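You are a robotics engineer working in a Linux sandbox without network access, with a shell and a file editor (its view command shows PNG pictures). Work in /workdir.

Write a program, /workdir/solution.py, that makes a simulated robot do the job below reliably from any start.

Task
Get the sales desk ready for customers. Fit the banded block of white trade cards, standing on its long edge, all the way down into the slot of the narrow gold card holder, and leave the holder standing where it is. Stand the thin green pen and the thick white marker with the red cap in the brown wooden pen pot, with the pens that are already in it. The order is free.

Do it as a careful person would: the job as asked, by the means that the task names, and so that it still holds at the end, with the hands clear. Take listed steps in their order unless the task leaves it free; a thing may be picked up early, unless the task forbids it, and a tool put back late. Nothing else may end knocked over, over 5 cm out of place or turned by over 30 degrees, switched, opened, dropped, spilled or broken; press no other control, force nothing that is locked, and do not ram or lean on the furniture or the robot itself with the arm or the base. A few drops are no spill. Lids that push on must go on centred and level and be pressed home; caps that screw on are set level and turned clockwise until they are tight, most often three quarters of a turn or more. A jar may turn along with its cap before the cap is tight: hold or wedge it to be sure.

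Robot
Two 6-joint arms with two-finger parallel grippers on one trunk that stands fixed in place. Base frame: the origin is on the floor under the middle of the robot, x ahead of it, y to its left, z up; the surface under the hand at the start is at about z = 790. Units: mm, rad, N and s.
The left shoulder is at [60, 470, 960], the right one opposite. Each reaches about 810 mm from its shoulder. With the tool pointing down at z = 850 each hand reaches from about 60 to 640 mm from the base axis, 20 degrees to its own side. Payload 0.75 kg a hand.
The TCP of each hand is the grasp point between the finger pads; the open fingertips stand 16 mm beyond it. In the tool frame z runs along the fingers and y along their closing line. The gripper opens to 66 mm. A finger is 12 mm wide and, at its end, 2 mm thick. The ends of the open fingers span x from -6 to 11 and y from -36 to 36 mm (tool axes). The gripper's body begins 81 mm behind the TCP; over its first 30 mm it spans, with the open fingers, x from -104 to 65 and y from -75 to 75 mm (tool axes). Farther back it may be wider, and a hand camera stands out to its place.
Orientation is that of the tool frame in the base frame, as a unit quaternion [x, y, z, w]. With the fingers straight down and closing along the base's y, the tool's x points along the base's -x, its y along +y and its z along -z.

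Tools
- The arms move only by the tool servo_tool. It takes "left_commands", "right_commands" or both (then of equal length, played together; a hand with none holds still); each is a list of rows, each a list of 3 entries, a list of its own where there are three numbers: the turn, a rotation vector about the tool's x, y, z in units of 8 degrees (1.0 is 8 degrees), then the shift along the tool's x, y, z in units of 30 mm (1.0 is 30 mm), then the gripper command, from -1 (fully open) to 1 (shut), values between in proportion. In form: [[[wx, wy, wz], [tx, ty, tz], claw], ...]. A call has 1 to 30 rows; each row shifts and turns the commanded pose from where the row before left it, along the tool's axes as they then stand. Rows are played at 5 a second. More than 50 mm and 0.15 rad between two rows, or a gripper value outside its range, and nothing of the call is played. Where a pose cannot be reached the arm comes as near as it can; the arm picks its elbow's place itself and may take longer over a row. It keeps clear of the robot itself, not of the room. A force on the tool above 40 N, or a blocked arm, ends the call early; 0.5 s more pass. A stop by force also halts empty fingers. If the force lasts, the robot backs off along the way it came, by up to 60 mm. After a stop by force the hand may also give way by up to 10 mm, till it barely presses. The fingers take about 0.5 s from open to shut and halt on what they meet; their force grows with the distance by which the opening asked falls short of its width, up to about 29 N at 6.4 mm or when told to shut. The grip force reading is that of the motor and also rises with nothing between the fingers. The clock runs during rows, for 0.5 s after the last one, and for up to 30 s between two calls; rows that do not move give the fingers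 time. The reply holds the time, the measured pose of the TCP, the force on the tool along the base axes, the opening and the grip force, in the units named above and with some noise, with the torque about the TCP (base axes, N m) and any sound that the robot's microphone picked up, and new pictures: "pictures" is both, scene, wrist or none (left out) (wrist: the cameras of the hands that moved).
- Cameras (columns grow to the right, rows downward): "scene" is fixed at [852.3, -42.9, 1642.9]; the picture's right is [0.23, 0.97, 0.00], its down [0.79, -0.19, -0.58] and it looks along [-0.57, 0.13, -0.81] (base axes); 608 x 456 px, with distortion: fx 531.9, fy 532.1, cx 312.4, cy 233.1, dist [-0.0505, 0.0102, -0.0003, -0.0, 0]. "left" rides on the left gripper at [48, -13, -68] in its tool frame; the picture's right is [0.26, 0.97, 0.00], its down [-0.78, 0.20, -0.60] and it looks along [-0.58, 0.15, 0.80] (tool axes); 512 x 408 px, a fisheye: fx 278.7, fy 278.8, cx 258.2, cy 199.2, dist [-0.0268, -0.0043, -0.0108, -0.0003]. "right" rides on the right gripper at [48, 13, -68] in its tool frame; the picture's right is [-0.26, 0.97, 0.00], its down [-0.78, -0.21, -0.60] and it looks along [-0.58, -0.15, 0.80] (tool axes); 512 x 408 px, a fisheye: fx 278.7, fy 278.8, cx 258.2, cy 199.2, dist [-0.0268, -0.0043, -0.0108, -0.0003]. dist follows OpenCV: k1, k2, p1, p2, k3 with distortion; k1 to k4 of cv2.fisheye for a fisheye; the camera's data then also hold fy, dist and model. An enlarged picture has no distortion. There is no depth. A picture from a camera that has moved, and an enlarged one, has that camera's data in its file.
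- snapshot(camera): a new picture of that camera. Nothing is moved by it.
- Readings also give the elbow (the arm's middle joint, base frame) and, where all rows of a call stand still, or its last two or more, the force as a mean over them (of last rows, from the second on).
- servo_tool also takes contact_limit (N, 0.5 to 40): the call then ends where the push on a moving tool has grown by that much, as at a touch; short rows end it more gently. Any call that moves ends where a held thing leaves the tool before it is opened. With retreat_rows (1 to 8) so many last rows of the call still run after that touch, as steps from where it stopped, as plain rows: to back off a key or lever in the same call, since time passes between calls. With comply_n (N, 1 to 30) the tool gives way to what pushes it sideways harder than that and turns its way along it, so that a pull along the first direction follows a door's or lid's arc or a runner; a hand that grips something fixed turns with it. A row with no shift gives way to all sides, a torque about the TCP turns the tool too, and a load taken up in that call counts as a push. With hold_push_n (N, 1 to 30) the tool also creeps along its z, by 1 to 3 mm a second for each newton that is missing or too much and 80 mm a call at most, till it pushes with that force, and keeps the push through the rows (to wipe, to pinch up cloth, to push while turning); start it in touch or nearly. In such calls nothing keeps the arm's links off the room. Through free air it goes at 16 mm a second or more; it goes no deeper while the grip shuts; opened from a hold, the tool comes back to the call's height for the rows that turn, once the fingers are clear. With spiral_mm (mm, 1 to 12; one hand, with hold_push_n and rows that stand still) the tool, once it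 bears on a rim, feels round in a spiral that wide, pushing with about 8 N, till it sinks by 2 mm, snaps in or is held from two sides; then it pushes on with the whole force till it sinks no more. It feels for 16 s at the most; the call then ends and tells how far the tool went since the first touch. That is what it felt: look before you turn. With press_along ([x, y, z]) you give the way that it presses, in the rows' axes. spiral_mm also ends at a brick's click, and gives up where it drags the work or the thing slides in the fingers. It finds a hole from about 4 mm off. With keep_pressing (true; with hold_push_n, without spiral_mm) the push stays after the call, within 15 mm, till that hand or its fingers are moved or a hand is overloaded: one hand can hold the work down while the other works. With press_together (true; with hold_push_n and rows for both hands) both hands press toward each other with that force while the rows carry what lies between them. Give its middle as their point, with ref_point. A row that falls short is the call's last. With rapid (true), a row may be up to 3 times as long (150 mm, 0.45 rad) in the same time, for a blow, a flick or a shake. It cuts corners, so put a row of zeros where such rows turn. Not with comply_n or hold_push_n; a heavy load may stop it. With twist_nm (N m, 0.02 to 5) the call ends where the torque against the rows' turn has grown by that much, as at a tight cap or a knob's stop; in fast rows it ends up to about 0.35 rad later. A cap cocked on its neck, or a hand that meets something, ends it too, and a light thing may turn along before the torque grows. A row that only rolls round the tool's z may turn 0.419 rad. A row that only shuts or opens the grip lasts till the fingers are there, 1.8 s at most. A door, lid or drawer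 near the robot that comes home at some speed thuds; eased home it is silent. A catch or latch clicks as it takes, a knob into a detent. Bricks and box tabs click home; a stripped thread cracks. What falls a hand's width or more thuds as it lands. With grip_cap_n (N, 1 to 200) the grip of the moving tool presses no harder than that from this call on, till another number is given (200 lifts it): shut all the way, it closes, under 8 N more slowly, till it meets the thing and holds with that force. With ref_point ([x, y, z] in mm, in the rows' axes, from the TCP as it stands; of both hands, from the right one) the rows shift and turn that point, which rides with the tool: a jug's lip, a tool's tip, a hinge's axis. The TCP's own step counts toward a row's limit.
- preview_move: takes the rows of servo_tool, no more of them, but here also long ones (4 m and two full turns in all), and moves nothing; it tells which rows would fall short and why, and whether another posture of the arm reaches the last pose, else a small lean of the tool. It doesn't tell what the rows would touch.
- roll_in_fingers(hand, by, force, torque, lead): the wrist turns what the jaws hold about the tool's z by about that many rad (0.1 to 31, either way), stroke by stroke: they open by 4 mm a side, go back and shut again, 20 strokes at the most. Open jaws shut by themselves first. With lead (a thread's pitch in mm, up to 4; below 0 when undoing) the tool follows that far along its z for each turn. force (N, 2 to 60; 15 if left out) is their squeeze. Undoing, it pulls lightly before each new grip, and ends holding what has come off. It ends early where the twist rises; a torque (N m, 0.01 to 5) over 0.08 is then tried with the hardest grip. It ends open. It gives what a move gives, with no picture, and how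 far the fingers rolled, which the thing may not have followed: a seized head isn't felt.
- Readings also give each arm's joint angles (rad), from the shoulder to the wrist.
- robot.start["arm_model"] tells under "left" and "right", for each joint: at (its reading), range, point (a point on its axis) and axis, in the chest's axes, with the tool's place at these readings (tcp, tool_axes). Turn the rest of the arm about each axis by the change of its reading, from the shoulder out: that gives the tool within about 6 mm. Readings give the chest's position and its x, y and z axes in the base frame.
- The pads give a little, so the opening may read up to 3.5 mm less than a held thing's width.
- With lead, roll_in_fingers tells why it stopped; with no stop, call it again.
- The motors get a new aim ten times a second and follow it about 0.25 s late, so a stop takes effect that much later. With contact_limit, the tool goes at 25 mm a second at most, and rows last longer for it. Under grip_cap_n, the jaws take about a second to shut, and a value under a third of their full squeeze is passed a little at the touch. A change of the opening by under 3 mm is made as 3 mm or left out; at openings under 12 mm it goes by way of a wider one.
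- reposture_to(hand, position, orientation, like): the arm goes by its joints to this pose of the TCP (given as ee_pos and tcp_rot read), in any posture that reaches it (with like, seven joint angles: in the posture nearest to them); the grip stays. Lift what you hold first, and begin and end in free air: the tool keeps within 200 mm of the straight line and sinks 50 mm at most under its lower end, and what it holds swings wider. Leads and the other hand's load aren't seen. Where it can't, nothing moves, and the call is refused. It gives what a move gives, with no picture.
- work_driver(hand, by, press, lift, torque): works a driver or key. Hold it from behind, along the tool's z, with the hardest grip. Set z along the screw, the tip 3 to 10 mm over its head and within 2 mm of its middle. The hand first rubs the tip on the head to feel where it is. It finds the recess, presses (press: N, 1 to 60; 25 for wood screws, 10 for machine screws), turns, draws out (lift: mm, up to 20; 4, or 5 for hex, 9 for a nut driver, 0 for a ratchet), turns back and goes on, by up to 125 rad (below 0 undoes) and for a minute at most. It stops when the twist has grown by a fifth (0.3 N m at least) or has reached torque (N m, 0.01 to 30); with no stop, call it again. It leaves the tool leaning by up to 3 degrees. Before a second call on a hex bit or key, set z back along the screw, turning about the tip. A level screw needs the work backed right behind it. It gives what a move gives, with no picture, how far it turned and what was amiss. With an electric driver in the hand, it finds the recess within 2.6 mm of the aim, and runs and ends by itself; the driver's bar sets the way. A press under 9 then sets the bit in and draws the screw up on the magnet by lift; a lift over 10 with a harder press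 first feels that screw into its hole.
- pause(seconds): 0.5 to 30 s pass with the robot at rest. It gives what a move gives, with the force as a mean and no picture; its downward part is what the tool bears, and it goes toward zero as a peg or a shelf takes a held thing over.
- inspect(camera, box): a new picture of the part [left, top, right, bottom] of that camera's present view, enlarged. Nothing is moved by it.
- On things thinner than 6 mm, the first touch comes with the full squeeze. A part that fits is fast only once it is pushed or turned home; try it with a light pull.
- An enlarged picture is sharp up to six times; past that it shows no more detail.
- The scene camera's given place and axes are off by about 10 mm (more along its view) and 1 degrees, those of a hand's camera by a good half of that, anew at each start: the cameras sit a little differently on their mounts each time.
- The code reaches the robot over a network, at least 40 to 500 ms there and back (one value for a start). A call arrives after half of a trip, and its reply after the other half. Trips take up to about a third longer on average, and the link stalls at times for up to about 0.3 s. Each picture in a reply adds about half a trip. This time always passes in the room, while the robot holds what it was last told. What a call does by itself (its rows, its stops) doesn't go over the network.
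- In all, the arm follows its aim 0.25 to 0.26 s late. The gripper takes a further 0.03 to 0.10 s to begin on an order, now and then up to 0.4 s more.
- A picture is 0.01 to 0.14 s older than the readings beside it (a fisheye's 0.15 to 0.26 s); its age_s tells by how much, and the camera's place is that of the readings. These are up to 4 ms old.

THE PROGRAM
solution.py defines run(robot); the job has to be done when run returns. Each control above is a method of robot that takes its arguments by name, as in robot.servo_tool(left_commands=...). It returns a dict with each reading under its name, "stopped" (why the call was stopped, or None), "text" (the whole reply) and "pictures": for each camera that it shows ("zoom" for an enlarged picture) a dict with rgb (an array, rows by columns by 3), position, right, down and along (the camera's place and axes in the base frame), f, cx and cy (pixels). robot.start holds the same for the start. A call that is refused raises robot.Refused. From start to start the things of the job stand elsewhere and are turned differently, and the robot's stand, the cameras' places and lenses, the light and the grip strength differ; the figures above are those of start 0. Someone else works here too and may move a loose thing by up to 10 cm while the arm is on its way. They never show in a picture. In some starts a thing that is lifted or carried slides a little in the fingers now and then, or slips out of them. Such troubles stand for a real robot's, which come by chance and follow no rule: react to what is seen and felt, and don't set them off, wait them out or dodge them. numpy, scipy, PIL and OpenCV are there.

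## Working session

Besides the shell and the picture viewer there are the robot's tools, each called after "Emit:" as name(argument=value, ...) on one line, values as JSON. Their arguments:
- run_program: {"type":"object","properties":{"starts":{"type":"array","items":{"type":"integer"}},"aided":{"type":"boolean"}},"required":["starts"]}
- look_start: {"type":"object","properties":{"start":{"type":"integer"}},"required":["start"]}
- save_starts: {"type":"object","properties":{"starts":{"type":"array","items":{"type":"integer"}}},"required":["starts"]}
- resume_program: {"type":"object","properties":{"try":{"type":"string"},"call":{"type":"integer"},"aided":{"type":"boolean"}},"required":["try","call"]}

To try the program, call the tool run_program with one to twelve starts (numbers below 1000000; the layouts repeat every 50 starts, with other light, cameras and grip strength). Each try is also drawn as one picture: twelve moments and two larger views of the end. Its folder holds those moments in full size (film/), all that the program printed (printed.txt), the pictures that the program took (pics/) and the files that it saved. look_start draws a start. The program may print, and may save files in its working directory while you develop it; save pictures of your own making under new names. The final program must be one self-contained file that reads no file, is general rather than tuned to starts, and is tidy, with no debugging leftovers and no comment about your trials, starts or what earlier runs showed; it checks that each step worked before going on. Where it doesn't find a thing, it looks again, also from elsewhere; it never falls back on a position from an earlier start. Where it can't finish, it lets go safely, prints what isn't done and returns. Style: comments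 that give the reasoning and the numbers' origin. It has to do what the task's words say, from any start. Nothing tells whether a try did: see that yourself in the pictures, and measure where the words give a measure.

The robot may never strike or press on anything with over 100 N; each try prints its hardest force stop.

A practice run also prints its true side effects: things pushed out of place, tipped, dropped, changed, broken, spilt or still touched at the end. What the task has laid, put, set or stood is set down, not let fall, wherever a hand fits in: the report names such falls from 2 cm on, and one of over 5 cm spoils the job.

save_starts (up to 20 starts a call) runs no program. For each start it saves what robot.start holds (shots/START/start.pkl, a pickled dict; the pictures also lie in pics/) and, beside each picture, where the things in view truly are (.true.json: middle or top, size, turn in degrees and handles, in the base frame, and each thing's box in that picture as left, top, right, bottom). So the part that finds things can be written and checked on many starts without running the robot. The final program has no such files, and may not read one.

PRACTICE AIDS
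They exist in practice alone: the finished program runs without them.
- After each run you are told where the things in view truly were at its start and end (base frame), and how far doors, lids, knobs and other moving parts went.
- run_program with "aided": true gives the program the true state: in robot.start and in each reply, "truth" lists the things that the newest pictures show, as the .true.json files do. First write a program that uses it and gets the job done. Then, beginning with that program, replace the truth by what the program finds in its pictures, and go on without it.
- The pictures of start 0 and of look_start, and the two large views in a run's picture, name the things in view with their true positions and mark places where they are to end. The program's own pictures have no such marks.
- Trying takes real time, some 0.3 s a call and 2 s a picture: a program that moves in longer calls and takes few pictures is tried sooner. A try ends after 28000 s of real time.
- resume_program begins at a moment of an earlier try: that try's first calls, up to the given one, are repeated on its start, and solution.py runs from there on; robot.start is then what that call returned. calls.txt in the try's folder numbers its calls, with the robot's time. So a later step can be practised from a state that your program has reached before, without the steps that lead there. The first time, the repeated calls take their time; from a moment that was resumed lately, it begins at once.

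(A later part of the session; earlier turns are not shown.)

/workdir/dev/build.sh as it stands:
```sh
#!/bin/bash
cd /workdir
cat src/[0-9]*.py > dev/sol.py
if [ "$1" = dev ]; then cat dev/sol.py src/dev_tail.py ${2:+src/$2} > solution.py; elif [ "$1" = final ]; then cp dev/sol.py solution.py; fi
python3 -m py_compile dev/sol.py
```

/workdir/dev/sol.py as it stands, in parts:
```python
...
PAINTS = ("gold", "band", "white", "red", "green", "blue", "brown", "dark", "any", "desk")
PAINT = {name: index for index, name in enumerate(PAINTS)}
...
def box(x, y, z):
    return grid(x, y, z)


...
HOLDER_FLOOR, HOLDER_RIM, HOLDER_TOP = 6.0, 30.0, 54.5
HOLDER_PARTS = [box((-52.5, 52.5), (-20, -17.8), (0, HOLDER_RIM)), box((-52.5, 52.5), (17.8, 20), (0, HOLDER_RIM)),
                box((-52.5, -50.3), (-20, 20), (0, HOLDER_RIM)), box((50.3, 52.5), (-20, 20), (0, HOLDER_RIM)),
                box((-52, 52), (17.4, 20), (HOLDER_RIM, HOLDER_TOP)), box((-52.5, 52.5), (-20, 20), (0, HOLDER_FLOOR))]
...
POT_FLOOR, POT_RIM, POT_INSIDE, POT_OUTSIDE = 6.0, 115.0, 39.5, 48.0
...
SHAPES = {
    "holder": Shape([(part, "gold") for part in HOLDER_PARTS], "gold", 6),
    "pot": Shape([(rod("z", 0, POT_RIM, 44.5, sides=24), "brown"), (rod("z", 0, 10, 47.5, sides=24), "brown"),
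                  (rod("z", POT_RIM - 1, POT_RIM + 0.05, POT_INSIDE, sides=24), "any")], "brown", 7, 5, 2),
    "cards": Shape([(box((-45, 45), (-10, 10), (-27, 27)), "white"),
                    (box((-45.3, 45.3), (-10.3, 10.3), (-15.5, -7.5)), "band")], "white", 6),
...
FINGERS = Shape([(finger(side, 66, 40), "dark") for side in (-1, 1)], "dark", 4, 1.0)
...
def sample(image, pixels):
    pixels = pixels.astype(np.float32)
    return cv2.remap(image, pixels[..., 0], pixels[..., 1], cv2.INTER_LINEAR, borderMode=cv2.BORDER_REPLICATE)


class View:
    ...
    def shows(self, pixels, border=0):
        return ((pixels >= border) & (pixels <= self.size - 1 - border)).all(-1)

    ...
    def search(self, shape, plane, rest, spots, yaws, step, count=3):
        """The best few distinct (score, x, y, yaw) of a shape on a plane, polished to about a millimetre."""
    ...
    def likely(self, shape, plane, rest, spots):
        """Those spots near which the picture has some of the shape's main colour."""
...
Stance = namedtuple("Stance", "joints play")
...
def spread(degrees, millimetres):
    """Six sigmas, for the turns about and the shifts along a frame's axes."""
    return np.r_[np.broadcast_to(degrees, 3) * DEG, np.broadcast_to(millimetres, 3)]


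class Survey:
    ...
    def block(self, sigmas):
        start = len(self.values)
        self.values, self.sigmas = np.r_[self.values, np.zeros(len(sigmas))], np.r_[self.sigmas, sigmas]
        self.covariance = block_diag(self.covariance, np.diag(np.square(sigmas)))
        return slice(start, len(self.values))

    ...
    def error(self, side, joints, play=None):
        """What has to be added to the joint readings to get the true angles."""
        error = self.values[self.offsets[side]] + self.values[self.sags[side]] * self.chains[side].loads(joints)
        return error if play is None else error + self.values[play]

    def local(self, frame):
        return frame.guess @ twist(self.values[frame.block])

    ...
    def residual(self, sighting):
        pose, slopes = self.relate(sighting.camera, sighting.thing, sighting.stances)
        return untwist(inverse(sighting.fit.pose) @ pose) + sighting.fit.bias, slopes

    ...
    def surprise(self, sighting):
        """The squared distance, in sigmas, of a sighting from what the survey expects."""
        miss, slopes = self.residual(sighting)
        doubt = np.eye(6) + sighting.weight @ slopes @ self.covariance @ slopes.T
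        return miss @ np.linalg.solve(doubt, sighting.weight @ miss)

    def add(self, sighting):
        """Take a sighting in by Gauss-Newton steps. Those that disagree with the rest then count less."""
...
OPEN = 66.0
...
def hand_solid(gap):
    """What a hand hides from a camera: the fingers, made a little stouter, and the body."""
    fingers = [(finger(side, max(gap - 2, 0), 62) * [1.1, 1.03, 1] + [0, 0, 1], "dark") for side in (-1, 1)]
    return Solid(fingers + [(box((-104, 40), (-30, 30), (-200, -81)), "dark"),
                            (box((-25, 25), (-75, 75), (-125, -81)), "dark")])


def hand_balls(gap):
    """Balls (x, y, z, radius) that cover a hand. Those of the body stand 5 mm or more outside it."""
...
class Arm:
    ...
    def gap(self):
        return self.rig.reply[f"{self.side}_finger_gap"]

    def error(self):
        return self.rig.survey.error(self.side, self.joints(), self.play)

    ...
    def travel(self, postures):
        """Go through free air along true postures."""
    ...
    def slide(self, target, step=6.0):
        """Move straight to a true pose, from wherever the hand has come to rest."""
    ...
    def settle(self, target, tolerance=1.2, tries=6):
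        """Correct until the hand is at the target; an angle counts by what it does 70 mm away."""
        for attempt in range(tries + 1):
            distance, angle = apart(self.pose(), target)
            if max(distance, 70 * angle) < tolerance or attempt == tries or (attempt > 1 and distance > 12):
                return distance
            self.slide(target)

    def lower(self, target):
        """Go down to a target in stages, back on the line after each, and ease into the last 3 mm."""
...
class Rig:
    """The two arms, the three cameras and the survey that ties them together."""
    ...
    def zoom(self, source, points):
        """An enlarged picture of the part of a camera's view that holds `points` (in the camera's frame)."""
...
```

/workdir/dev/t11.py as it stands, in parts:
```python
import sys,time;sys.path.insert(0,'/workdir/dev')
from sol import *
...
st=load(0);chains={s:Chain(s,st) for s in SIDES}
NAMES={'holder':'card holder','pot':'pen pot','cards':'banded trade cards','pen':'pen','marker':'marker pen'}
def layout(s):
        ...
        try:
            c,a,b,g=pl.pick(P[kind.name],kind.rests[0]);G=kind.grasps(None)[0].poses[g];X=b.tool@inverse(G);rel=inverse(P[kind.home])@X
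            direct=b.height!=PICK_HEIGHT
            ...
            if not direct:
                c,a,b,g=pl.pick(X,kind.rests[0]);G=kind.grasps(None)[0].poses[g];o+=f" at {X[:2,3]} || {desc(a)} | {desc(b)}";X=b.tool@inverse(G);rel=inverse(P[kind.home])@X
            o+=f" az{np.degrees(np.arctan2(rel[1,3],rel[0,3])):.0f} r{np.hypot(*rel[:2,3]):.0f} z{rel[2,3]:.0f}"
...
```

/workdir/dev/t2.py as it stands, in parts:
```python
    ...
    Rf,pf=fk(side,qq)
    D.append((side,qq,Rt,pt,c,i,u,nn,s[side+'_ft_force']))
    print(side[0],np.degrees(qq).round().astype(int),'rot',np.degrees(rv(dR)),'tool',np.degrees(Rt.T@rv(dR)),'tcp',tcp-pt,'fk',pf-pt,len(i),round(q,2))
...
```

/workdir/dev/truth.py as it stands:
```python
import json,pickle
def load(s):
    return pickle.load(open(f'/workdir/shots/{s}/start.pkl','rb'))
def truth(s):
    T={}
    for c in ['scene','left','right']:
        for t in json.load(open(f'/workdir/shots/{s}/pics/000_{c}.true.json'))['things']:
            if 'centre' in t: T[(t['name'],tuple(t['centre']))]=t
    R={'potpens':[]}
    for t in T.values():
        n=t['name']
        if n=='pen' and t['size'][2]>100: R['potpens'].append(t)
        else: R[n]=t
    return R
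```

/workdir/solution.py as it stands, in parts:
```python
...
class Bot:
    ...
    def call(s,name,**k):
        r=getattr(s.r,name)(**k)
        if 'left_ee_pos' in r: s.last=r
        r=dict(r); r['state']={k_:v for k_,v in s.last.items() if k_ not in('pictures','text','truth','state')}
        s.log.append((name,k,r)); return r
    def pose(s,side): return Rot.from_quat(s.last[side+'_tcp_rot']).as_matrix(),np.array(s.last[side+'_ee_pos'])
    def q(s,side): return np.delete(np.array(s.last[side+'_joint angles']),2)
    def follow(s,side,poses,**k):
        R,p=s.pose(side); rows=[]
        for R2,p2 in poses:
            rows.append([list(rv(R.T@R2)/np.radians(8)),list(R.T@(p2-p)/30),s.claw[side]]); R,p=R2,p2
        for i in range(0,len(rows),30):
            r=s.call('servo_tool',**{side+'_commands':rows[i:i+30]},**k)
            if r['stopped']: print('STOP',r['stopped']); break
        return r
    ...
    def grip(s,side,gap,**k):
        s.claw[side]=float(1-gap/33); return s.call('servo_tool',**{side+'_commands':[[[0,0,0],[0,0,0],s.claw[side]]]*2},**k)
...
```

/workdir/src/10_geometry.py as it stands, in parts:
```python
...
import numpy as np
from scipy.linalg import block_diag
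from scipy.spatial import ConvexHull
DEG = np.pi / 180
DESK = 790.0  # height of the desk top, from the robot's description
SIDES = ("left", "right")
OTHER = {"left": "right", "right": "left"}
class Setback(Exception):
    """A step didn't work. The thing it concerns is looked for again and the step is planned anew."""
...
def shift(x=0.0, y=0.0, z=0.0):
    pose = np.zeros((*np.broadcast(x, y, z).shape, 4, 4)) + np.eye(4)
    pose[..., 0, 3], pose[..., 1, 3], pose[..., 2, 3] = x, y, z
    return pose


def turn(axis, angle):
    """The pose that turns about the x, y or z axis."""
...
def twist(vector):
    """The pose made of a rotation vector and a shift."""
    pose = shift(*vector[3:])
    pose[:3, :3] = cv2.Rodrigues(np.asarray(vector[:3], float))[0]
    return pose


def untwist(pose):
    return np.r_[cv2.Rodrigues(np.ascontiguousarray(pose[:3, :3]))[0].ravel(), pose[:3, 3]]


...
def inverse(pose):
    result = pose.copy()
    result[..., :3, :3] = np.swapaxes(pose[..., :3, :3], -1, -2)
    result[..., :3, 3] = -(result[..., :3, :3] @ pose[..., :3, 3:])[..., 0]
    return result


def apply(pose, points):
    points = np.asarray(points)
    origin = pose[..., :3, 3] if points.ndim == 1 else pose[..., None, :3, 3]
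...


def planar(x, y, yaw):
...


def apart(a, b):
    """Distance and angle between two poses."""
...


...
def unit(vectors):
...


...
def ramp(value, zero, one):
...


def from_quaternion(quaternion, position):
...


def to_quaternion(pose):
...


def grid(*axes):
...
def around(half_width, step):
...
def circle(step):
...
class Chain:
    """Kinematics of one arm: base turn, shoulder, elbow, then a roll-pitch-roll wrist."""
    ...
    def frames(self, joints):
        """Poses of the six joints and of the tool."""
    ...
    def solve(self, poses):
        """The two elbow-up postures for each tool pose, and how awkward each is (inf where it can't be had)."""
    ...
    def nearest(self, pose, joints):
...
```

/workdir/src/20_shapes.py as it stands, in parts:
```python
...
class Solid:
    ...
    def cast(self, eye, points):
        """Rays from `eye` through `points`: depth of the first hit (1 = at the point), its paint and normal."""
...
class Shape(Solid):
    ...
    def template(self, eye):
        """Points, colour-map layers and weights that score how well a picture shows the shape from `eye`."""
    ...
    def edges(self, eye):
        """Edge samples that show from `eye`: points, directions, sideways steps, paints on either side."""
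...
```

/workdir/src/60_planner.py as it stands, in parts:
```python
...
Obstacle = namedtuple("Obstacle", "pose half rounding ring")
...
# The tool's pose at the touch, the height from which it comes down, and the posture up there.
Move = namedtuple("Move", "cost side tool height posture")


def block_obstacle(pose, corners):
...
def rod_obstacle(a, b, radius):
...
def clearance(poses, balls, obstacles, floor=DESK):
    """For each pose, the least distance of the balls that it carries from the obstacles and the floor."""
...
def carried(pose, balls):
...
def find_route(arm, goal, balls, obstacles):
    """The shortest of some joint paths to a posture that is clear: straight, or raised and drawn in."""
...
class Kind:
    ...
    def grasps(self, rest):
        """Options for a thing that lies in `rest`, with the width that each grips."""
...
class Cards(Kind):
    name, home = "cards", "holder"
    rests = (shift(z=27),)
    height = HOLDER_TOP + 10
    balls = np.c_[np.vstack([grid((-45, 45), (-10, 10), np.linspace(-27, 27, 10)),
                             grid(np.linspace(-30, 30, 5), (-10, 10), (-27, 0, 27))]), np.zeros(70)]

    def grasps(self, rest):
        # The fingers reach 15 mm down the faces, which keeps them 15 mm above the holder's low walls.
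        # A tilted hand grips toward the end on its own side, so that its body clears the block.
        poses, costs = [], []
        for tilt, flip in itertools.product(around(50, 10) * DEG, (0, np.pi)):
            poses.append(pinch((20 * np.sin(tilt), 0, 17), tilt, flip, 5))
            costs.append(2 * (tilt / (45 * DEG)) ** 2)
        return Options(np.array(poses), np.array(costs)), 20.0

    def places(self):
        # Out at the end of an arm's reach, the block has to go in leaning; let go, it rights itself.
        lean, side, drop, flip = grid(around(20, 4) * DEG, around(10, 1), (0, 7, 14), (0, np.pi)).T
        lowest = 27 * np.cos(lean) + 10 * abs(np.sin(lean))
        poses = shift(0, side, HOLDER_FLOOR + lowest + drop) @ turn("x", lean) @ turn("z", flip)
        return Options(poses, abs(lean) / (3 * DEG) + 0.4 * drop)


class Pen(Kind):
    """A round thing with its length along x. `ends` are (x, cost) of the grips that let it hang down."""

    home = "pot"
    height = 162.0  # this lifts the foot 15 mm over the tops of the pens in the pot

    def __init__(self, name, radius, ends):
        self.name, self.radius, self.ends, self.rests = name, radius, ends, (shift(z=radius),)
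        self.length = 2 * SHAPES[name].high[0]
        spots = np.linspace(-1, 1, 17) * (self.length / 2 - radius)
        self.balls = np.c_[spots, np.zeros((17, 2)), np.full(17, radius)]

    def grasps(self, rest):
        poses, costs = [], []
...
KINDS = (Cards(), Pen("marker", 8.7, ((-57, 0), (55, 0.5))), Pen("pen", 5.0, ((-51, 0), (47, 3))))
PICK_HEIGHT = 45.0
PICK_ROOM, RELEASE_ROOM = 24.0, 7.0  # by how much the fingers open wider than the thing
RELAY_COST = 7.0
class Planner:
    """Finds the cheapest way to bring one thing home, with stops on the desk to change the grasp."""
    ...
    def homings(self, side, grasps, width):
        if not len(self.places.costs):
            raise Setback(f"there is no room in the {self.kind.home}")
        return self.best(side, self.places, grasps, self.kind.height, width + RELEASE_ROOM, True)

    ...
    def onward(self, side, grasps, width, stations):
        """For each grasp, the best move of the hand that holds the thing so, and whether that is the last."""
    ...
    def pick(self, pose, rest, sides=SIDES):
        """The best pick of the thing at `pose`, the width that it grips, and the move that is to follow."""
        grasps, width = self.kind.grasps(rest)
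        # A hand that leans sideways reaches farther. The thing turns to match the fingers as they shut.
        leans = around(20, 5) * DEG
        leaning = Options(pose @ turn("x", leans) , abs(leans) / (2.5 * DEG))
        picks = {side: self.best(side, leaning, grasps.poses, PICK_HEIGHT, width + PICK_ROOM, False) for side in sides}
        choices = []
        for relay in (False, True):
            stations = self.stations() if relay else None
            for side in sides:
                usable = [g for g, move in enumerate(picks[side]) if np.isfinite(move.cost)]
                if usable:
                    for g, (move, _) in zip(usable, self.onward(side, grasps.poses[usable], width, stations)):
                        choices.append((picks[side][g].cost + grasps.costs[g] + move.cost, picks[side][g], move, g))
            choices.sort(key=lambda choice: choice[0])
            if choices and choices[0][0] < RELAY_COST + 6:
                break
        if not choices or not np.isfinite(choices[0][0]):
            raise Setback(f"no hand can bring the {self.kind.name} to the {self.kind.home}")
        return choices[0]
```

```bash
cd /workdir; python3 - <<'EOF'
p='/workdir/src/60_planner.py'; s=open(p).read()
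s=s.replace("abs(lean) / (3 * DEG) + 0.4 * drop)","abs(lean) / (3 * DEG) + 1.0 * drop)")
s=s.replace("self.kind.height, width + RELEASE_ROOM, True)","self.kind.height, width + RELEASE_ROOM / 2, True)")
s=s.replace("turn(\"x\", leans) ,","turn(\"x\", leans),")
s=s.replace('''Move = namedtuple("Move", "cost side tool height posture")''','''Move = namedtuple("Move", "cost side tool height posture")
Plan = namedtuple("Plan", "cost pick grasp width put last")''')
a=s.index("        choices = []\n"); 
s=s[:a]+'''        plans = [Plan(np.inf, None, None, None, None, None)]
        for relay in (False, True):
            stations = self.stations() if relay else None
            for side in sides:
                usable = [g for g, move in enumerate(picks[side]) if np.isfinite(move.cost)]
                puts = self.onward(side, grasps.poses[usable], width, stations) if usable else []
                plans += [Plan(picks[side][g].cost + grasps.costs[g] + put.cost, picks[side][g], grasps.poses[g],
                               width, put, last) for g, (put, last) in zip(usable, puts)]
            best = min(plans, key=lambda plan: plan.cost)
            if best.cost < RELAY_COST + 9:
                break
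        if not np.isfinite(best.cost):
            raise Setback(f"no hand can bring the {self.kind.name} to the {self.kind.home}")
        return best


'''
open(p,'w').write(s)
p='/workdir/dev/t11.py'; s=open(p).read()
s=s.replace("c,a,b,g=pl.pick(P[kind.name],kind.rests[0]);G=kind.grasps(None)[0].poses[g];","c,a,G,_,b,_=pl.pick(P[kind.name],kind.rests[0]);").replace("c,a,b,g=pl.pick(X,kind.rests[0]);G=kind.grasps(None)[0].poses[g];","c,a,G,_,b,_=pl.pick(X,kind.rests[0]);")
open(p,'w').write(s)
EOF
cat > src/70_scout.py <<'EOF'
# ---------------------------------------------------------------------------------------------------
# Finding and measuring the things
# ---------------------------------------------------------------------------------------------------

# The part of the desk that the hands can work on, in steps that are half as wide as the thinnest thing.
SEARCH_AREA = grid(np.arange(250, 720, 5), np.arange(-520, 420, 5))


class Thing:
    """Its frame is None while it is lost. `rest` is its pose on the plane in which it is free to move."""

    def __init__(self, name, rests=(np.eye(4),)):
        self.name, self.shape, self.rests = name, SHAPES[name], rests
        self.frame, self.rest = None, rests[0]


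class Scout:
    def __init__(self, rig):
        self.rig, self.survey = rig, rig.survey
        self.things = {name: Thing(name) for name in ("holder", "pot")}
        self.things.update({kind.name: Thing(kind.name, kind.rests) for kind in KINDS})
        self.wide_views = list(rig.first_views.values())
        self.pot_views = []  # each with the frame that the pot had then
        self.monitor = None

    def pose(self, name):
        return self.rig.pose(self.things[name].frame)

    def expect(self, thing, pose, rest, degrees, millimetres, side=None, loose=1):
        """Start afresh from a guess that is this good within the plane of `rest`, and tight across it."""
        axes = abs(rest[:3, :3].T)
        sigmas = spread(axes @ [0.3 * loose, 0.3 * loose, degrees], axes @ [millimetres, millimetres, 0.4 * loose])
        thing.frame, thing.rest = self.survey.frame(pose, sigmas, side), rest

    def cover(self, source, thing, stances=None):
        """A test for points in a camera's frame: does a hand or another thing hide them?"""
        stances = stances or self.rig.stances()
        camera = self.rig.pose(self.rig.cameras[source], stances)
        solids = [(other.shape, self.rig.pose(other.frame, stances))
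                  for other in self.things.values() if other.frame and other is not thing]
        for side, arm in self.rig.arms.items():
            joints, play = stances[side]
            solids.append((hand_solid(arm.gap()), arm.chain.tool(joints + self.survey.error(side, joints, play))))
        if self.monitor is not None:
            solids.append((SHAPES["monitor"], self.monitor))
        solids = [(solid, inverse(pose) @ camera) for solid, pose in solids]
        return lambda points: np.any([solid.cast(pose[:3, 3], apply(pose, points))[0] < 0.997
                                      for solid, pose in solids], axis=0)

    def exposed(self, source, shape, pose, hidden):
        """The share of a shape's template that a camera can see."""
        points, layers, weights = shape.template(inverse(pose)[:3, 3])
        seen, whole = apply(pose, points), self.rig.first_views[source]
        return weights[(layers < len(PAINTS)) & whole.shows(whole.pixels(seen)) & (seen[:, 2] > 20) & ~hidden(seen)].sum()

    def measure(self, thing, source, reach=None, strict=False):
        """Look at a thing where it is expected. True: measured. False: it isn't there. None: can't tell."""
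        rig, shape, camera = self.rig, thing.shape, self.rig.cameras[source]
        rig.rest()
        pose, sigmas = self.survey.expect(camera, thing.frame, rig.stances())
        hidden = self.cover(source, thing)
        exposed = self.exposed(source, shape, pose, hidden)
        if exposed < 0.2:
            return None
        turning = abs(thing.rest[2, :3]) @ sigmas[:3]
        swing = 10 * DEG if reach else min(3 * turning + 4 * DEG, 35 * DEG)
        reach = reach or min(3 * sigmas[3:].max() + 7, 70)
        margin = 0.7 * reach + (45 if thing.name == "pot" else 5)  # the pens in the pot are wanted too
        view = rig.zoom(source, apply(pose, grid(*zip(shape.low - margin, shape.high + margin))))
        plane = pose @ inverse(thing.rest)
        yaws = [0.0] if thing.name == "pot" else around(swing, 4 * DEG)
        spots = grid(around(reach, 3), around(reach, 3))
        score, x, y, yaw = view.search(shape, plane, thing.rest, spots, yaws, 3, 2)[0]
        found = plane @ planar(x, y, yaw) @ thing.rest
        fit = None
        if score > (0.5 if strict else 0.4) * exposed - 0.15 * (1 - exposed):
            doubt = np.minimum(1.5 * sigmas, spread(3, 15)) + spread(0.4, 1.5)
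            fits = [view.fit(shape, start, doubt, hidden, window)
                    for start, window in ((found, 5), (found, 2.5), (found, 1.2), (pose, 2.5))]
            fit = max((fit for fit in fits if fit), key=lambda fit: fit.share * fit.count ** 0.3, default=None)
        return self.accept(thing, view, fit, score, exposed, strict, (x, y, yaw), sigmas[3:].max(), turning)

    def accept(self, thing, view, fit, score, exposed, strict, move, shifting, turning):
        camera = self.rig.cameras[view.source]
        if fit is None or fit.share < (0.55 if strict else 0.45) or fit.count < 25:
            return False if exposed > 0.5 and score < 0.3 * exposed else None
        sighting = self.survey.sighting(camera, thing.frame, view.stances, fit)
        moved = np.hypot(*move[:2]) > 3 * shifting + 3 or abs(move[2]) > 3 * turning + 4 * DEG
        if moved and self.survey.surprise(sighting) > 40:
            pose = self.survey.local(thing.frame) @ inverse(thing.rest) @ planar(*move) @ thing.rest
            self.expect(thing, pose, thing.rest, 6, 15, thing.frame.side)
            sighting = sighting._replace(thing=thing.frame)
        self.survey.add(sighting)
        if thing.name == "pot":
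            self.pot_views.append((view, thing.frame))
        return True

    def hunt(self, thing, view):
        """Search a whole picture for a thing on the desk, and take a closer look at the best candidates."""
        plane = inverse(self.rig.pose(self.rig.cameras[view.source], view.stances)) @ shift(z=DESK)
        yaws = [0.0] if thing.name == "pot" else circle(10)
        candidates = []
        for rest in thing.rests:
            spots = view.likely(thing.shape, plane, rest, SEARCH_AREA)
            if len(spots):
                candidates += [(*found, rest) for found in view.search(thing.shape, plane, rest, spots, yaws, 5, 6)]
        for score, x, y, yaw, rest in sorted(candidates, key=lambda each: -each[0])[:4]:
            if score > 0.2:
                self.expect(thing, shift(z=DESK) @ planar(x, y, yaw) @ rest, rest, 10, 60)
                if self.measure(thing, view.source, reach=12, strict=True):
                    return True
        thing.frame = None
        return False

    def look(self, source):
        view = self.rig.snapshot(source)
        self.wide_views.append(view)
        return view

    def measure_fingers(self, side):
        """The open fingers in the first picture tell where on the hand its camera sits."""
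        view, camera = self.rig.first_views[side], self.rig.cameras[side]
        frame = self.survey.frame(np.eye(4), spread(0.01, 0.01), side)
        pose, sigmas = self.survey.expect(camera, frame, view.stances)

        def beyond_tips(points):
            return apply(inverse(pose), points)[:, 2] < -12

        starts = [pose @ shift(x, y) for x, y in grid((-7, 0, 7), (-7, 0, 7))]
        fits = [view.fit(FINGERS, start, sigmas, beyond_tips, 7) for start in starts]
        fit = max((fit for fit in fits if fit), key=lambda fit: fit.count, default=None)
        if fit and fit.share > 0.4:
            self.survey.add(self.survey.sighting(camera, frame, view.stances, fit))

    def shade(self, views, points, paints):
        """For each point, the strongest that any of the views shows one of these paints at it."""
        result = np.zeros(len(points))
        for view, place in views:
            seen = apply(inverse(self.rig.pose(self.rig.cameras[view.source], view.stances)) @ place, points)
            pixels = view.pixels(seen)
            values = sum(sample(view.colours[PAINT[paint]], pixels[None])[0] for paint in paints)
            result = np.maximum(result, values * view.shows(pixels) * (seen[:, 2] > 20))
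        return result

    def pot_pens(self):
        """Rods, in the pot's frame, wherever a pen may lean on its rim.

        A pen stands 12 mm from the middle and leans out at 11 degrees. Where any picture shows the pale
        background through that place, there is none.
        """
        azimuths, heights = circle(3), np.array([125, 132, 139, 146])
        rays = turn("z", azimuths)
        points = apply(rays, np.c_[12 + 0.194 * (heights - POT_FLOOR), np.zeros(4), heights]).reshape(-1, 3)
        views = [(view, self.survey.local(frame)) for view, frame in self.pot_views]
        taken = (self.shade(views, points, ("desk", "white")).reshape(-1, 4) > 0.5).sum(1) < 2
        # A pen is 16 degrees wide up there, so its middle is at least 6 degrees from free space.
        middles = np.all([np.roll(taken, k) for k in (-2, -1, 0, 1, 2)], axis=0)
        middles |= np.all([np.roll(taken, k) for k in (-1, 0, 1)], axis=0) & ~np.any(
            [np.roll(middles, k) for k in (-2, -1, 0, 1, 2)], axis=0)
        return [apply(ray, [[12, 0, 11], [39, 0, 150]]) for ray in rays[middles]]

    def free_spots(self):
        """Places with bare desk all round them, each with a cost that keeps away from the desk's edges."""
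        xs, ys = np.arange(200, 760, 10), np.arange(-500, 400, 10)
        spots = grid(xs, ys)
        views = [(view, np.eye(4)) for view in self.wide_views]
        bare = self.shade(views, np.c_[spots, np.full(len(spots), DESK)], ("desk",)).reshape(len(xs), -1) > 0.5
        # Specks of desk colour elsewhere go; holes (things, glints) are filled.
        bare = binary_fill_holes(cv2.morphologyEx(bare.astype(np.uint8), cv2.MORPH_OPEN, np.ones((3, 3), np.uint8)))
        inland = 10 * cv2.distanceTransform(np.pad(bare, 1).astype(np.uint8), cv2.DIST_L2, 5)[1:-1, 1:-1].ravel()
        keep = (inland >= 85) & (spots[:, 0] % 30 == 0) & (spots[:, 1] % 30 == 0) & (abs(spots[:, 1]) < 220)
        return spots[keep], 3 * ramp(inland[keep], 130, 85)

    def fixtures(self):
        """What stands about besides the things: the monitor, the robot's stand, the goods behind the pot."""
        obstacles = [block_obstacle(np.eye(4), box((-300, 190), (-700, 700), (0, 900)))]
        pot = self.things["pot"].frame
        if pot:
            behind = shift(*self.survey.local(pot)[:3, 3])
            obstacles.append(block_obstacle(behind, box((50, 400), (70, 600), (0, 400))))
            self.monitor = behind @ shift(117, -450)
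        if self.monitor is not None:
            obstacles += [block_obstacle(self.monitor, corners) for corners, _ in SHAPES["monitor"].parts]
        return obstacles

    def obstacles(self, without=None):
        obstacles = self.fixtures()
        for name, thing in self.things.items():
            if not thing.frame or thing.frame.side or name == without:
                continue
            pose = self.pose(name)
            if name == "holder":
                obstacles += [block_obstacle(pose, corners) for corners in HOLDER_PARTS[:5]]
            elif name == "pot":
                half = np.array([POT_OUTSIDE - POT_INSIDE, 0, POT_RIM]) / 2
                obstacles.append(Obstacle(pose @ shift(z=half[2]), half, 0, POT_INSIDE + half[0]))
                obstacles += [rod_obstacle(*apply(pose, ends), 5.5) for ends in self.pot_pens()]
            elif name == "cards":
                obstacles.append(block_obstacle(pose, thing.shape.corners))
            else:
                radius = thing.shape.high[1]
                obstacles.append(Obstacle(pose, np.array([thing.shape.high[0] - radius, 0, 0]), radius, 0))
        return obstacles


EOF
sed -i 's/^from scipy.linalg import block_diag$/from scipy.linalg import block_diag\nfrom scipy.ndimage import binary_fill_holes/' src/10_geometry.py
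cat > src/80_job.py <<'EOF'
# ---------------------------------------------------------------------------------------------------
# The job
# ---------------------------------------------------------------------------------------------------

# Where an idle hand waits and watches: on its own side, over everything on the desk, short of the monitor.
WAITING = {"left": (290, 360, 1040), "right": (290, -360, 1040)}
DESK_MIDDLE = np.array([480.0, 0.0, DESK])


class Job:
    def __init__(self, robot):
        self.rig = Rig(robot)
        self.scout, self.survey, self.arms = Scout(self.rig), self.rig.survey, self.rig.arms
        self.things = self.scout.things
        self.random = np.random.default_rng(0)
        self.done = set()

    # Getting about

    def obstacles(self, side, without=None):
        """All that the hand of `side` has to keep off, the other arm included."""
        other = self.arms[OTHER[side]]
        _, _, elbow, _, wrist, _, tool = other.chain.frames(other.posture())
        return self.scout.obstacles(without) + [rod_obstacle(*apply(tool, [[-15, 0, -70], [-15, 0, -130]]), 100),
                                                rod_obstacle(wrist[:3, 3], elbow[:3, 3], 60)]

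    def unknown_ground(self):
        """While things are lost, the hands keep above the height that those could have."""
        heights = [160 if name == "pot" else 60 for name, thing in self.things.items() if not thing.frame]
        return [block_obstacle(shift(z=DESK), box((0, 900), (-900, 900), (0, max(heights))))] if heights else []

    def go(self, side, posture, load=None, careful=False):
        arm = self.arms[side]
        balls = hand_balls(arm.gap())
        if load:
            balls = np.vstack([balls, carried(self.survey.local(self.things[load.name].frame), load.balls)])
        if abs(arm.posture() - posture).max() > 3 * DEG:
            arm.travel(find_route(arm, posture, balls, self.obstacles(side) + careful * self.unknown_ground()))

    def mount(self, side):
        return self.survey.local(self.rig.cameras[side])

    def wait(self, side, target=DESK_MIDDLE):
        """Take an empty hand to its waiting place, with `target` in the part of its view that the fingers leave."""
        arm = self.arms[side]
        yaw, pitch = grid(around(120, 5) * DEG, np.arange(0, 70, 5) * DEG).T
        tools = shift(*WAITING[side]) @ turn("z", yaw) @ turn("y", np.pi - pitch)
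        postures, costs = arm.chain.solve(tools)
        sights = unit(apply(inverse(tools @ self.mount(side)), target))
        costs = 0.05 * costs[:, 0] + np.linalg.norm(sights - unit(np.array([0, -0.25, 1])), axis=1)
        if abs(arm.posture() - postures[costs.argmin(), 0]).max() > 8 * DEG:
            self.go(side, postures[costs.argmin(), 0], careful=True)
        if arm.gap() < OPEN - 3:
            arm.grip(OPEN)

    def viewpoints(self, side, target, nearest, farthest):
        """Random clear postures from which a hand's camera has a point in the free part of its view."""
        count, uniform = 1500, self.random.uniform
        tools = (turn("z", uniform(-np.pi, np.pi, count)) @ turn("y", np.pi + uniform(-0.7, 1.0, count))
                 @ turn("x", uniform(-0.5, 0.5, count)))
        sights = unit(np.c_[uniform(-0.2, 0.2, count), uniform(-0.45, -0.05, count), np.ones(count)])
        sights = apply(self.mount(side), sights * uniform(nearest, farthest, (count, 1)))
        tools[:, :3, 3] = target - np.einsum("nij,nj->ni", tools[:, :3, :3], sights)
        postures, costs = self.arms[side].chain.solve(tools)
        keep = (costs[:, 0] < 2) & (abs(postures[:, 0, 3]) < 1.3) & (tools[:, 2, 3] > DESK + 105)
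        gaps = clearance(tools[keep], hand_balls(OPEN), self.obstacles(side) + self.unknown_ground())
        return postures[keep, 0][gaps > 35][:80]

    # Surveying

    def study(self, side, name, views):
        """Measure a thing from the postures in which the survey is least sure what the camera will see."""
        arm, thing, seen = self.arms[side], self.things[name], 0
        for _ in range(views + 3):
            if seen == views:
                break
            self.find(thing)
            target = apply(self.scout.pose(name), thing.shape.middle)
            best, best_worth = None, 0
            for posture in self.viewpoints(side, target, 150 + thing.shape.radius / 2, 330):
                stances = {**self.rig.stances(), side: Stance(posture - arm.error(), arm.play)}
                pose, sigmas = self.survey.expect(self.rig.cameras[side], thing.frame, stances)
                exposed = self.scout.exposed(side, thing.shape, pose, self.scout.cover(side, thing, stances))
                worth = np.linalg.norm(sigmas[3:]) * exposed ** 3 / (4 + np.linalg.norm(posture - arm.posture()))
                if worth > best_worth:
                    best, best_worth = posture, worth
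            if best is None:
                break
            self.go(side, best, careful=True)
            result = self.scout.measure(thing, side)
            seen += bool(result)
            if result is False and not self.scout.measure(thing, "scene"):
                thing.frame = None
            if result and name == "holder" and self.things["cards"].frame:
                self.scout.measure(self.things["cards"], side)
        return seen

    def find(self, thing):
        """Search for a lost thing: with the fixed camera, from the waiting places, then from close by."""
        if thing.frame:
            return
        for side in SIDES:
            self.wait(side)
        if any(self.scout.hunt(thing, self.scout.look(source)) for source in ("scene", *SIDES)):
            return
        for y, x in itertools.product((250, 60, -130, -330), (400, 570)):
            side = "left" if y > 0 else "right"
            postures = self.viewpoints(side, np.array([x, y, DESK]), 280, 380)
            if len(postures):
                self.wait(OTHER[side])
                self.go(side, postures[abs(postures - self.arms[side].posture()).sum(1).argmin()], careful=True)
                if self.scout.hunt(thing, self.scout.look(side)):
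                    return
        raise Setback(f"the {thing.name} can't be found")

    def prepare(self):
        for side in SIDES:
            self.scout.measure_fingers(side)
        for thing in self.things.values():
            self.scout.hunt(thing, self.rig.first_views["scene"])
        for name in ("pot", "holder"):
            self.find(self.things[name])
        for side in SIDES:
            self.wait(OTHER[side])
            self.study(side, "holder", 4)
            if side == "left":
                self.study(side, "pot", 3)
        self.wait("right")

    def confirm(self, thing, sources):
        """Measure a thing with these cameras. If it has been moved, they search for it."""
        results = [self.scout.measure(thing, source) for source in sources]
        if any(results):
            return True
        if False in results:
            return any(self.scout.hunt(thing, self.scout.look(source)) for source in sources)
        return False

    # Picking and putting

    def planner(self, kind):
        self.find(self.things[kind.home])
        return Planner(kind, self.survey.chains, self.scout.obstacles(kind.name), self.scout.pose(kind.home),
                       self.scout.free_spots)

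    def pick(self, kind):
        thing = self.things[kind.name]
        for _ in range(4):
            self.find(thing)
            before = self.scout.pose(kind.name)
            plan = self.planner(kind).pick(before, thing.rest)
            side, arm = plan.pick.side, self.arms[plan.pick.side]
            self.wait(OTHER[side], plan.put.tool[:3, 3])
            self.go(side, plan.pick.posture)
            if not (self.confirm(thing, [side]) or thing.frame and self.confirm(thing, ["scene", OTHER[side]])):
                thing.frame = None
                continue
            distance, angle = apart(before, self.scout.pose(kind.name))
            if distance < 10 and angle < 6 * DEG:
                break
        else:
            raise Setback(f"the {kind.name} is never where it was last seen")
        tool = self.scout.pose(kind.name) @ inverse(before) @ plan.pick.tool
        arm.grip(plan.width + PICK_ROOM)
        arm.settle(shift(z=PICK_HEIGHT - 8) @ tool, 2.5, 3)
        arm.lower(tool)
        arm.grip(0)
        self.rig.rest()
        # The fingers centre the thing and square it to themselves; only its place between them is as it lay.
        offset = untwist(inverse(arm.pose()) @ tool)
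        self.take(thing, side, twist(offset * [0, 1, 0, 1, 0, 1]) @ inverse(plan.grasp), plan.width)
        self.check_grip(thing)
        arm.slide(shift(z=PICK_HEIGHT) @ arm.pose())
        return plan

    def take(self, thing, side, pose, width):
        """From now on the thing rides on a hand, free to slide and turn between the fingertips."""
        thing.width = width
        self.scout.expect(thing, pose, turn("x", np.pi / 2) @ shift(-3, 0, -10) @ pose, 4, 3, side, loose=2)

    def check_grip(self, thing):
        # The pads give, so the opening may read up to 3.5 mm less than the width.
        if not -4.5 < self.arms[thing.frame.side].gap() - thing.width < 3:
            raise Setback(f"the {thing.name} isn't in the fingers")

    def measure_held(self, thing, sources):
        """The grasp as it is now: the thing may have slid since it was last seen."""
        self.check_grip(thing)
        side = thing.frame.side
        self.take(thing, side, self.survey.local(thing.frame), thing.width)
        if not any([self.scout.measure(thing, source) for source in sources]):
            raise Setback(f"the {thing.name} can't be seen in the fingers")
        return inverse(self.survey.local(thing.frame))

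    def put(self, kind, plan=None):
        """Bring the thing in the hand home, or to a stop on the way. Returns whether it was the former."""
        thing, home = self.things[kind.name], self.things[kind.home]
        side = thing.frame.side
        arm, watchers = self.arms[side], ["scene", OTHER[side]]
        grasp = inverse(self.survey.local(thing.frame))
        move, last = (plan.put, plan.last) if plan else (None, None)
        for _ in range(4):
            if move is None:
                planner = self.planner(kind)
                move, last = planner.onward(side, grasp[None], thing.width, planner.stations())[0]
                if not np.isfinite(move.cost):
                    raise Setback(f"there is no place for the {kind.name}")
            base = self.scout.pose(kind.home) if last else np.eye(4)
            place = inverse(base) @ move.tool @ inverse(grasp)
            self.go(side, move.posture, kind)
            self.check_grip(thing)
            if last and not self.confirm(home, watchers):
                home.frame = None
                raise Setback(f"the {kind.home} can't be seen")
            grasp = self.measure_held(thing, [side, *watchers])
            base = self.scout.pose(kind.home) if last else base
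            distance, angle = apart(move.tool, base @ place @ grasp)
            if distance < 9 and angle < 4 * DEG:
                break
            move = None
        else:
            raise Setback(f"the {kind.name} keeps sliding")
        arm.settle(shift(z=move.height) @ base @ place @ grasp, 2.0, 4)
        if last:
            # Just outside the opening, look once more.
            arm.lower(shift(z=kind.entry) @ base @ place @ grasp)
            grasp = self.measure_held(thing, [side, *watchers])
            base = self.scout.pose(kind.home)
            arm.settle(shift(z=kind.entry) @ base @ place @ grasp, 1.2, 4)
        if arm.lower(base @ place @ grasp) > 5:
            raise Setback(f"the {kind.name} doesn't go all the way down")
        self.check_grip(thing)
        left_at = self.scout.pose(kind.name)
        arm.grip(thing.width + (RELEASE_ROOM if last else PICK_ROOM))
        self.rig.rest()
        if last:
            self.scout.expect(thing, left_at, inverse(shift(*left_at[:3, 3])) @ left_at, 6, 5, loose=12)
        else:
            self.scout.expect(thing, base @ place, kind.rests[0], 5, 4)
        arm.slide(arm.pose() @ shift(z=-45))
        arm.slide(shift(z=30) @ arm.pose())
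        return last

    def is_home(self, kind):
        thing = self.things[kind.name]
        for side in SIDES:
            self.wait(side, self.scout.pose(kind.home)[:3, 3])
        if kind.name == "cards":
            self.confirm(thing, ["scene", *SIDES])
            print(untwist(inverse(self.scout.pose("holder")) @ self.scout.pose("cards")))
        else:
            for source in ("scene", *SIDES):
                self.scout.measure(self.things["pot"], source)
        return True

    def recover(self, kind):
        """After a setback: get any empty hand up and out of the way, and forget a thing that it has lost."""
        thing = self.things[kind.name]
        self.rig.rest()
        holder = thing.frame and thing.frame.side
        if holder and self.arms[holder].gap() < thing.width - 4.5:
            thing.frame = holder = None
        for side, arm in self.arms.items():
            if side != holder and arm.claw > 0.9:
                arm.grip(max(arm.gap(), 15) + RELEASE_ROOM)
            low = DESK + 100 - arm.pose()[2, 3]
            if low > 0:
                arm.slide(shift(z=min(low, 70)) @ arm.pose())

    def work(self):
        self.prepare()
        for kind in KINDS:
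            thing = self.things[kind.name]
            for _ in range(5):
                try:
                    plan = None if thing.frame and thing.frame.side else self.pick(kind)
                    if self.put(kind, plan) and self.is_home(kind):
                        self.done.add(kind.name)
                        break
                except Setback as setback:
                    print(f"{kind.name}: {setback}")
                    self.recover(kind)
        for side in SIDES:
            self.wait(side)


def run(robot):
    Job(robot).work()
EOF
python3 - <<'EOF'
p='/workdir/src/60_planner.py'; s=open(p).read()
s=s.replace("    height = HOLDER_TOP + 10\n","    height, entry = HOLDER_TOP + 10, HOLDER_TOP + 2\n")
s=s.replace("    height = 162.0  # this lifts the foot 15 mm over the tops of the pens in the pot\n","    height, entry = 162.0, POT_RIM + 5  # the former lifts the foot 15 mm over the tops of the pens in the pot\n")
open(p,'w').write(s)
EOF
cat > src/dev_tail.py <<'EOF'


# ======================= practice only =======================
import os, pickle, signal, sys, time, traceback
np.set_printoptions(precision=1, suppress=True, linewidth=200)
_NAMES = {'holder': 'card holder', 'pot': 'pen pot', 'cards': 'banded trade cards', 'pen': 'pen', 'marker': 'marker pen'}
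_LOG, _T0, _TXT = [], time.time(), open('dev.txt', 'w')
_STATE = {'n': 0, 'ov': 0, 'truth': None, 't': 0}
def _say(*a):
    print(f"[{_STATE['n']} {_STATE['t']:.0f}s]", *a, file=_TXT, flush=True)
class _Stop(BaseException):
    pass
class _Spy:
    def __init__(s, robot):
        s._r, s.start, s.Refused = robot, robot.start, robot.Refused
        _LOG.append(('start', {}, s._pack(robot.start)))
    def _pack(s, r):
        r = dict(r)
        r['pictures'] = {k: {**p, 'rgb': cv2.imencode('.png', p['rgb'])[1]} for k, p in (r.get('pictures') or {}).items()}
        return r
    def __getattr__(s, name):
        def f(**k):
            _STATE['n'] += 1
            if _STATE['n'] > 1500 or time.time() - _T0 > 3000: raise _Stop()
            try: r = getattr(s._r, name)(**k)
            except s.Refused as e:
                _LOG.append((name, k, str(e))); _say('REFUSED', name, e); raise
            _LOG.append((name, k, s._pack(r)))
            _STATE['t'] = r.get('t', _STATE['t'])
            if r.get('truth') and r.get('pictures'): _STATE['truth'] = r['truth']
            if r.get('stopped'): _say('STOPPED', name, r['stopped'])
            return r
        return f
def _true(name):
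    for t in _STATE['truth'] or []:
        if t['name'] == _NAMES[name] and 'centre' in t and not (name == 'pen' and t['size'][2] > 145 and t['size'][1] < 11.5): return t
def _wrapm(cls, name, after):
    old = getattr(cls, name)
    def new(self, *a, **k):
        r = old(self, *a, **k); after(self, r, *a, **k); return r
    setattr(cls, name, new)
def _accept(self, r, thing, view, fit, score, exposed, strict, move, shifting, turning):
    _STATE['ov'] += 1; txt = ''
    im = view.rgb.astype(np.uint8).copy()
    if fit:
        for x, y in view.pixels(apply(fit.pose, thing.shape.edges(inverse(fit.pose)[:3, 3])[0])):
            if abs(x) < 2000 and abs(y) < 2000: cv2.circle(im, (int(x * 16), int(y * 16)), 10, (0, 255, 255), -1, cv2.LINE_AA, 4)
        txt = f'share {fit.share:.2f} n {fit.count}'
    if r:
        s = self.survey.sightings[-1]; m = self.survey.residual(s)[0]; P = self.pose(thing.name); c = apply(P, thing.shape.middle)
        txt += f' res {m @ s.weight @ m:.0f} f{thing.frame.block.start} at {c} yaw {np.degrees(np.arctan2(P[1, 0], P[0, 0])):.0f}'
        t = _true(thing.name)
        if t: txt += f" err {c - t['centre']}"
    os.makedirs('ov', exist_ok=True); cv2.imwrite(f"ov/{_STATE['ov']:03d}.jpg", im[..., ::-1])
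    _say(f"#{_STATE['ov']} {thing.name}/{view.source}", r, f'sc {score:.2f}/{exposed:.2f} mv {np.hypot(*move[:2]):.0f},{move[2] / DEG:.0f} sg {shifting:.1f}', txt)
_wrapm(Scout, 'accept', _accept)
def _desc(m):
    R = m.tool[:3, :3]
    return f"{m.side[0]} {m.cost:.1f} p{m.tool[:3, 3].round()} tilt{np.degrees(np.arccos(-R[2, 2])):.0f} hd{np.degrees(np.arctan2(R[1, 2], R[0, 2])):.0f} q{np.degrees(m.posture[3:]).round()}"
_wrapm(Planner, 'pick', lambda s, r, *a, **k: _say('PLAN', s.kind.name, f'{r.cost:.1f}', _desc(r.pick), '| HOME' if r.last else '| relay', _desc(r.put)))
_wrapm(Arm, 'lower', lambda s, r, t: _say('lowered', s.side, (s.pose() - t)[:3, 3], f'{apart(s.pose(), t)[1] / DEG:.1f}deg F', s.rig.reply[s.side + '_ft_force']))
_wrapm(Arm, 'grip', lambda s, r, g: g < 60 and _say('grip', s.side, f'{g:.0f} ->', s.gap()))
_wrapm(Scout, 'hunt', lambda s, r, t, v: r or _say('hunt failed', t.name, v.source))
_wrapm(Job, 'prepare', lambda s, r: _say('POTPENS', [round(np.degrees(np.arctan2(e[1, 1], e[1, 0]))) % 360 for e in s.scout.pot_pens()], 'spots', len(s.scout.free_spots()[0]),
       *[f'\n   {a} off {s.survey.values[s.survey.offsets[a]] / DEG} mount {s.mount(a)[:3, 3]}' for a in SIDES]))
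_print = print
def print(*a, **k):
    _print(*a, **k)
    if 'file' not in k: _print(f"[{_STATE['n']}] PRINT", *a, file=_TXT, flush=True)
_run = run
def run(robot):
    def alarm(*a): raise _Stop()
    try: signal.signal(signal.SIGALRM, alarm); signal.alarm(3300)
    except Exception as e: _say('no alarm', e)
    try: _run(_Spy(robot))
    except BaseException:
        _say(traceback.format_exc()); _print('EXCEPTION', traceback.format_exc()[-400:])
    finally:
        _say('END real', round(time.time() - _T0), 'cpu', round(time.process_time()))
        pickle.dump(_LOG, open('log.pkl', 'wb'))
EOF
cat > dev/fake.py <<'EOF'
"""Smoke test: a kinematic robot which always shows the start pictures."""
import sys,os;sys.path.insert(0,'/workdir');sys.path.insert(0,'/workdir/dev');os.makedirs('/tmp/fk',exist_ok=True);os.chdir('/tmp/fk')
import solution as S, numpy as np, cv2
from truth import *
class R:
    class Refused(Exception):pass
    def __init__(s,n):
        s.start=load(n);s.st={k:v for k,v in s.start.items() if k!='pictures'};s.ch={a:S.Chain(a,s.start) for a in S.SIDES};s.n=0
        s.aim={a:S.from_quaternion(s.st[a+'_tcp_rot'],s.st[a+'_ee_pos']) for a in S.SIDES}
    def rep(s,**k): return dict(s.st,stopped=None,**k)
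    def pause(s,seconds): return s.rep()
    def snapshot(s,camera): return s.rep(pictures={camera:s.start['pictures'][camera]})
    def inspect(s,camera,box):
        p=dict(s.start['pictures'][camera]);k=4;l,t,r,b=box
        p['rgb']=cv2.resize(p['rgb'][t:b,l:r],None,fx=k,fy=k,interpolation=cv2.INTER_CUBIC);p['f']*=k;p['fy']*=k;p['cx']=(p['cx']-l+.5)*k-.5;p['cy']=(p['cy']-t+.5)*k-.5
        return dict(pictures={'zoom':p})
    def servo_tool(s,**k):
        for a in S.SIDES:
            for w,t,c in k.get(a+'_commands',[]):
                assert np.linalg.norm(w)*8*S.DEG<.15 and np.linalg.norm(t)*30<50,(w,t)
                s.aim[a]=s.aim[a]@S.twist(np.r_[np.array(w)*8*S.DEG,np.array(t)*30])
                q=s.ch[a].nearest(s.aim[a],np.array(s.st[a+'_joint angles'])[S.Chain.REAL]);s.st[a+'_joint angles']=list(np.insert(q,2,0))
                s.st[a+'_ee_pos']=list(s.aim[a][:3,3]);s.st[a+'_tcp_rot']=S.to_quaternion(s.aim[a]);s.st[a+'_finger_gap']=33*(1-c)
        return s.rep()
S.run(R(int(sys.argv[1])))
EOF
export OMP_NUM_THREADS=1; dev/build.sh dev; timeout 200 python3 dev/fake.py 0; cut -c1-170 /tmp/fk/dev.txt | head -30
```

```text
EXCEPTION are()
    ~~~~~~~~~~~~^^
  File "/workdir/solution.py", line 1695, in new
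    r = old(self, *a, **k); after(self, r, *a, **k); return r
  File "/workdir/solution.py", line 1489, in prepare
    self.find(self.things[name])
    ~~~~~~~~~^^^^^^^^^^^^^^^^^^^
  File "/workdir/solution.py", line 1481, in find
    raise Setback(f"the {thing.name} can't be found")
solution.Setback: the pot can't be found

[1 0s] #1 holder/scene True sc 0.78/1.00 mv 1,0 sg 64.5 share 0.56 n 259 res 2 f66 at [415.5  21.2 817.2] yaw 177
[2 0s] #2 pot/scene None sc 0.72/1.00 mv 1,0 sg 62.2 share 0.44 n 60
[3 0s] #3 pot/scene None sc 0.59/1.00 mv 2,0 sg 62.5 share 0.14 n 19
[4 0s] #4 pot/scene None sc 0.49/1.00 mv 2,0 sg 62.6 
[5 0s] #5 pot/scene None sc 0.45/1.00 mv 10,0 sg 62.6 
[5 0s] hunt failed pot scene
[6 0s] #6 cards/scene None sc 0.54/1.00 mv 1,0 sg 62.3 share 0.43 n 97
[7 0s] #7 cards/scene None sc 0.40/1.00 mv 2,0 sg 62.3 
[8 0s] #8 cards/scene None sc 0.51/0.90 mv 1,1 sg 63.2 share 0.06 n 11
[9 0s] #9 cards/scene None sc 0.46/0.84 mv 19,-0 sg 63.1 
[9 0s] hunt failed cards scene
[10 0s] #10 marker/scene True sc 0.81/1.00 mv 1,-1 sg 62.5 share 0.67 n 85 res 2 f120 at [ 389.6 -255.7  798.7] yaw -23
[11 0s] #11 pen/scene True sc 0.75/1.00 mv 1,1 sg 61.8 share 0.90 n 94 res 1 f126 at [515.9  77.5 795. ] yaw -172
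[16 0s] #12 pot/scene None sc 0.72/1.00 mv 1,0 sg 61.8 share 0.46 n 63
[17 0s] #13 pot/scene None sc 0.57/1.00 mv 2,0 sg 62.1 share 0.12 n 17
[18 0s] #14 pot/scene None sc 0.49/1.00 mv 2,0 sg 62.3 
[19 0s] #15 pot/scene None sc 0.45/1.00 mv 2,0 sg 62.3 
[19 0s] hunt failed pot scene
[20 0s] hunt failed pot left
[22 0s] #16 pot/right None sc 0.28/0.87 mv 5,0 sg 62.6 
[23 0s] #17 pot/right None sc 0.28/0.85 mv 21,0 sg 62.5 
[24 0s] #18 pot/right False sc 0.26/0.97 mv 14,0 sg 62.6 
[24 0s] hunt failed pot right
[28 0s] #19 pot/left None sc 0.62/1.00 mv 1,0 sg 64.2 share 0.13 n 18
[28 0s] hunt failed pot left
[32 0s] #20 pot/left None sc 0.79/0.82 mv 1,0 sg 65.2 share 0.09 n 13
[33 0s] #21 pot/left None sc 0.53/0.94 mv 20,0 sg 66.1 share 0.11 n 15
[34 0s] #22 pot/left None sc 0.46/1.00 mv 16,0 sg 66.9 
[35 0s] #23 pot/left None sc 0.43/1.00 mv 9,0 sg 71.0 
[35 0s] hunt failed pot left
```

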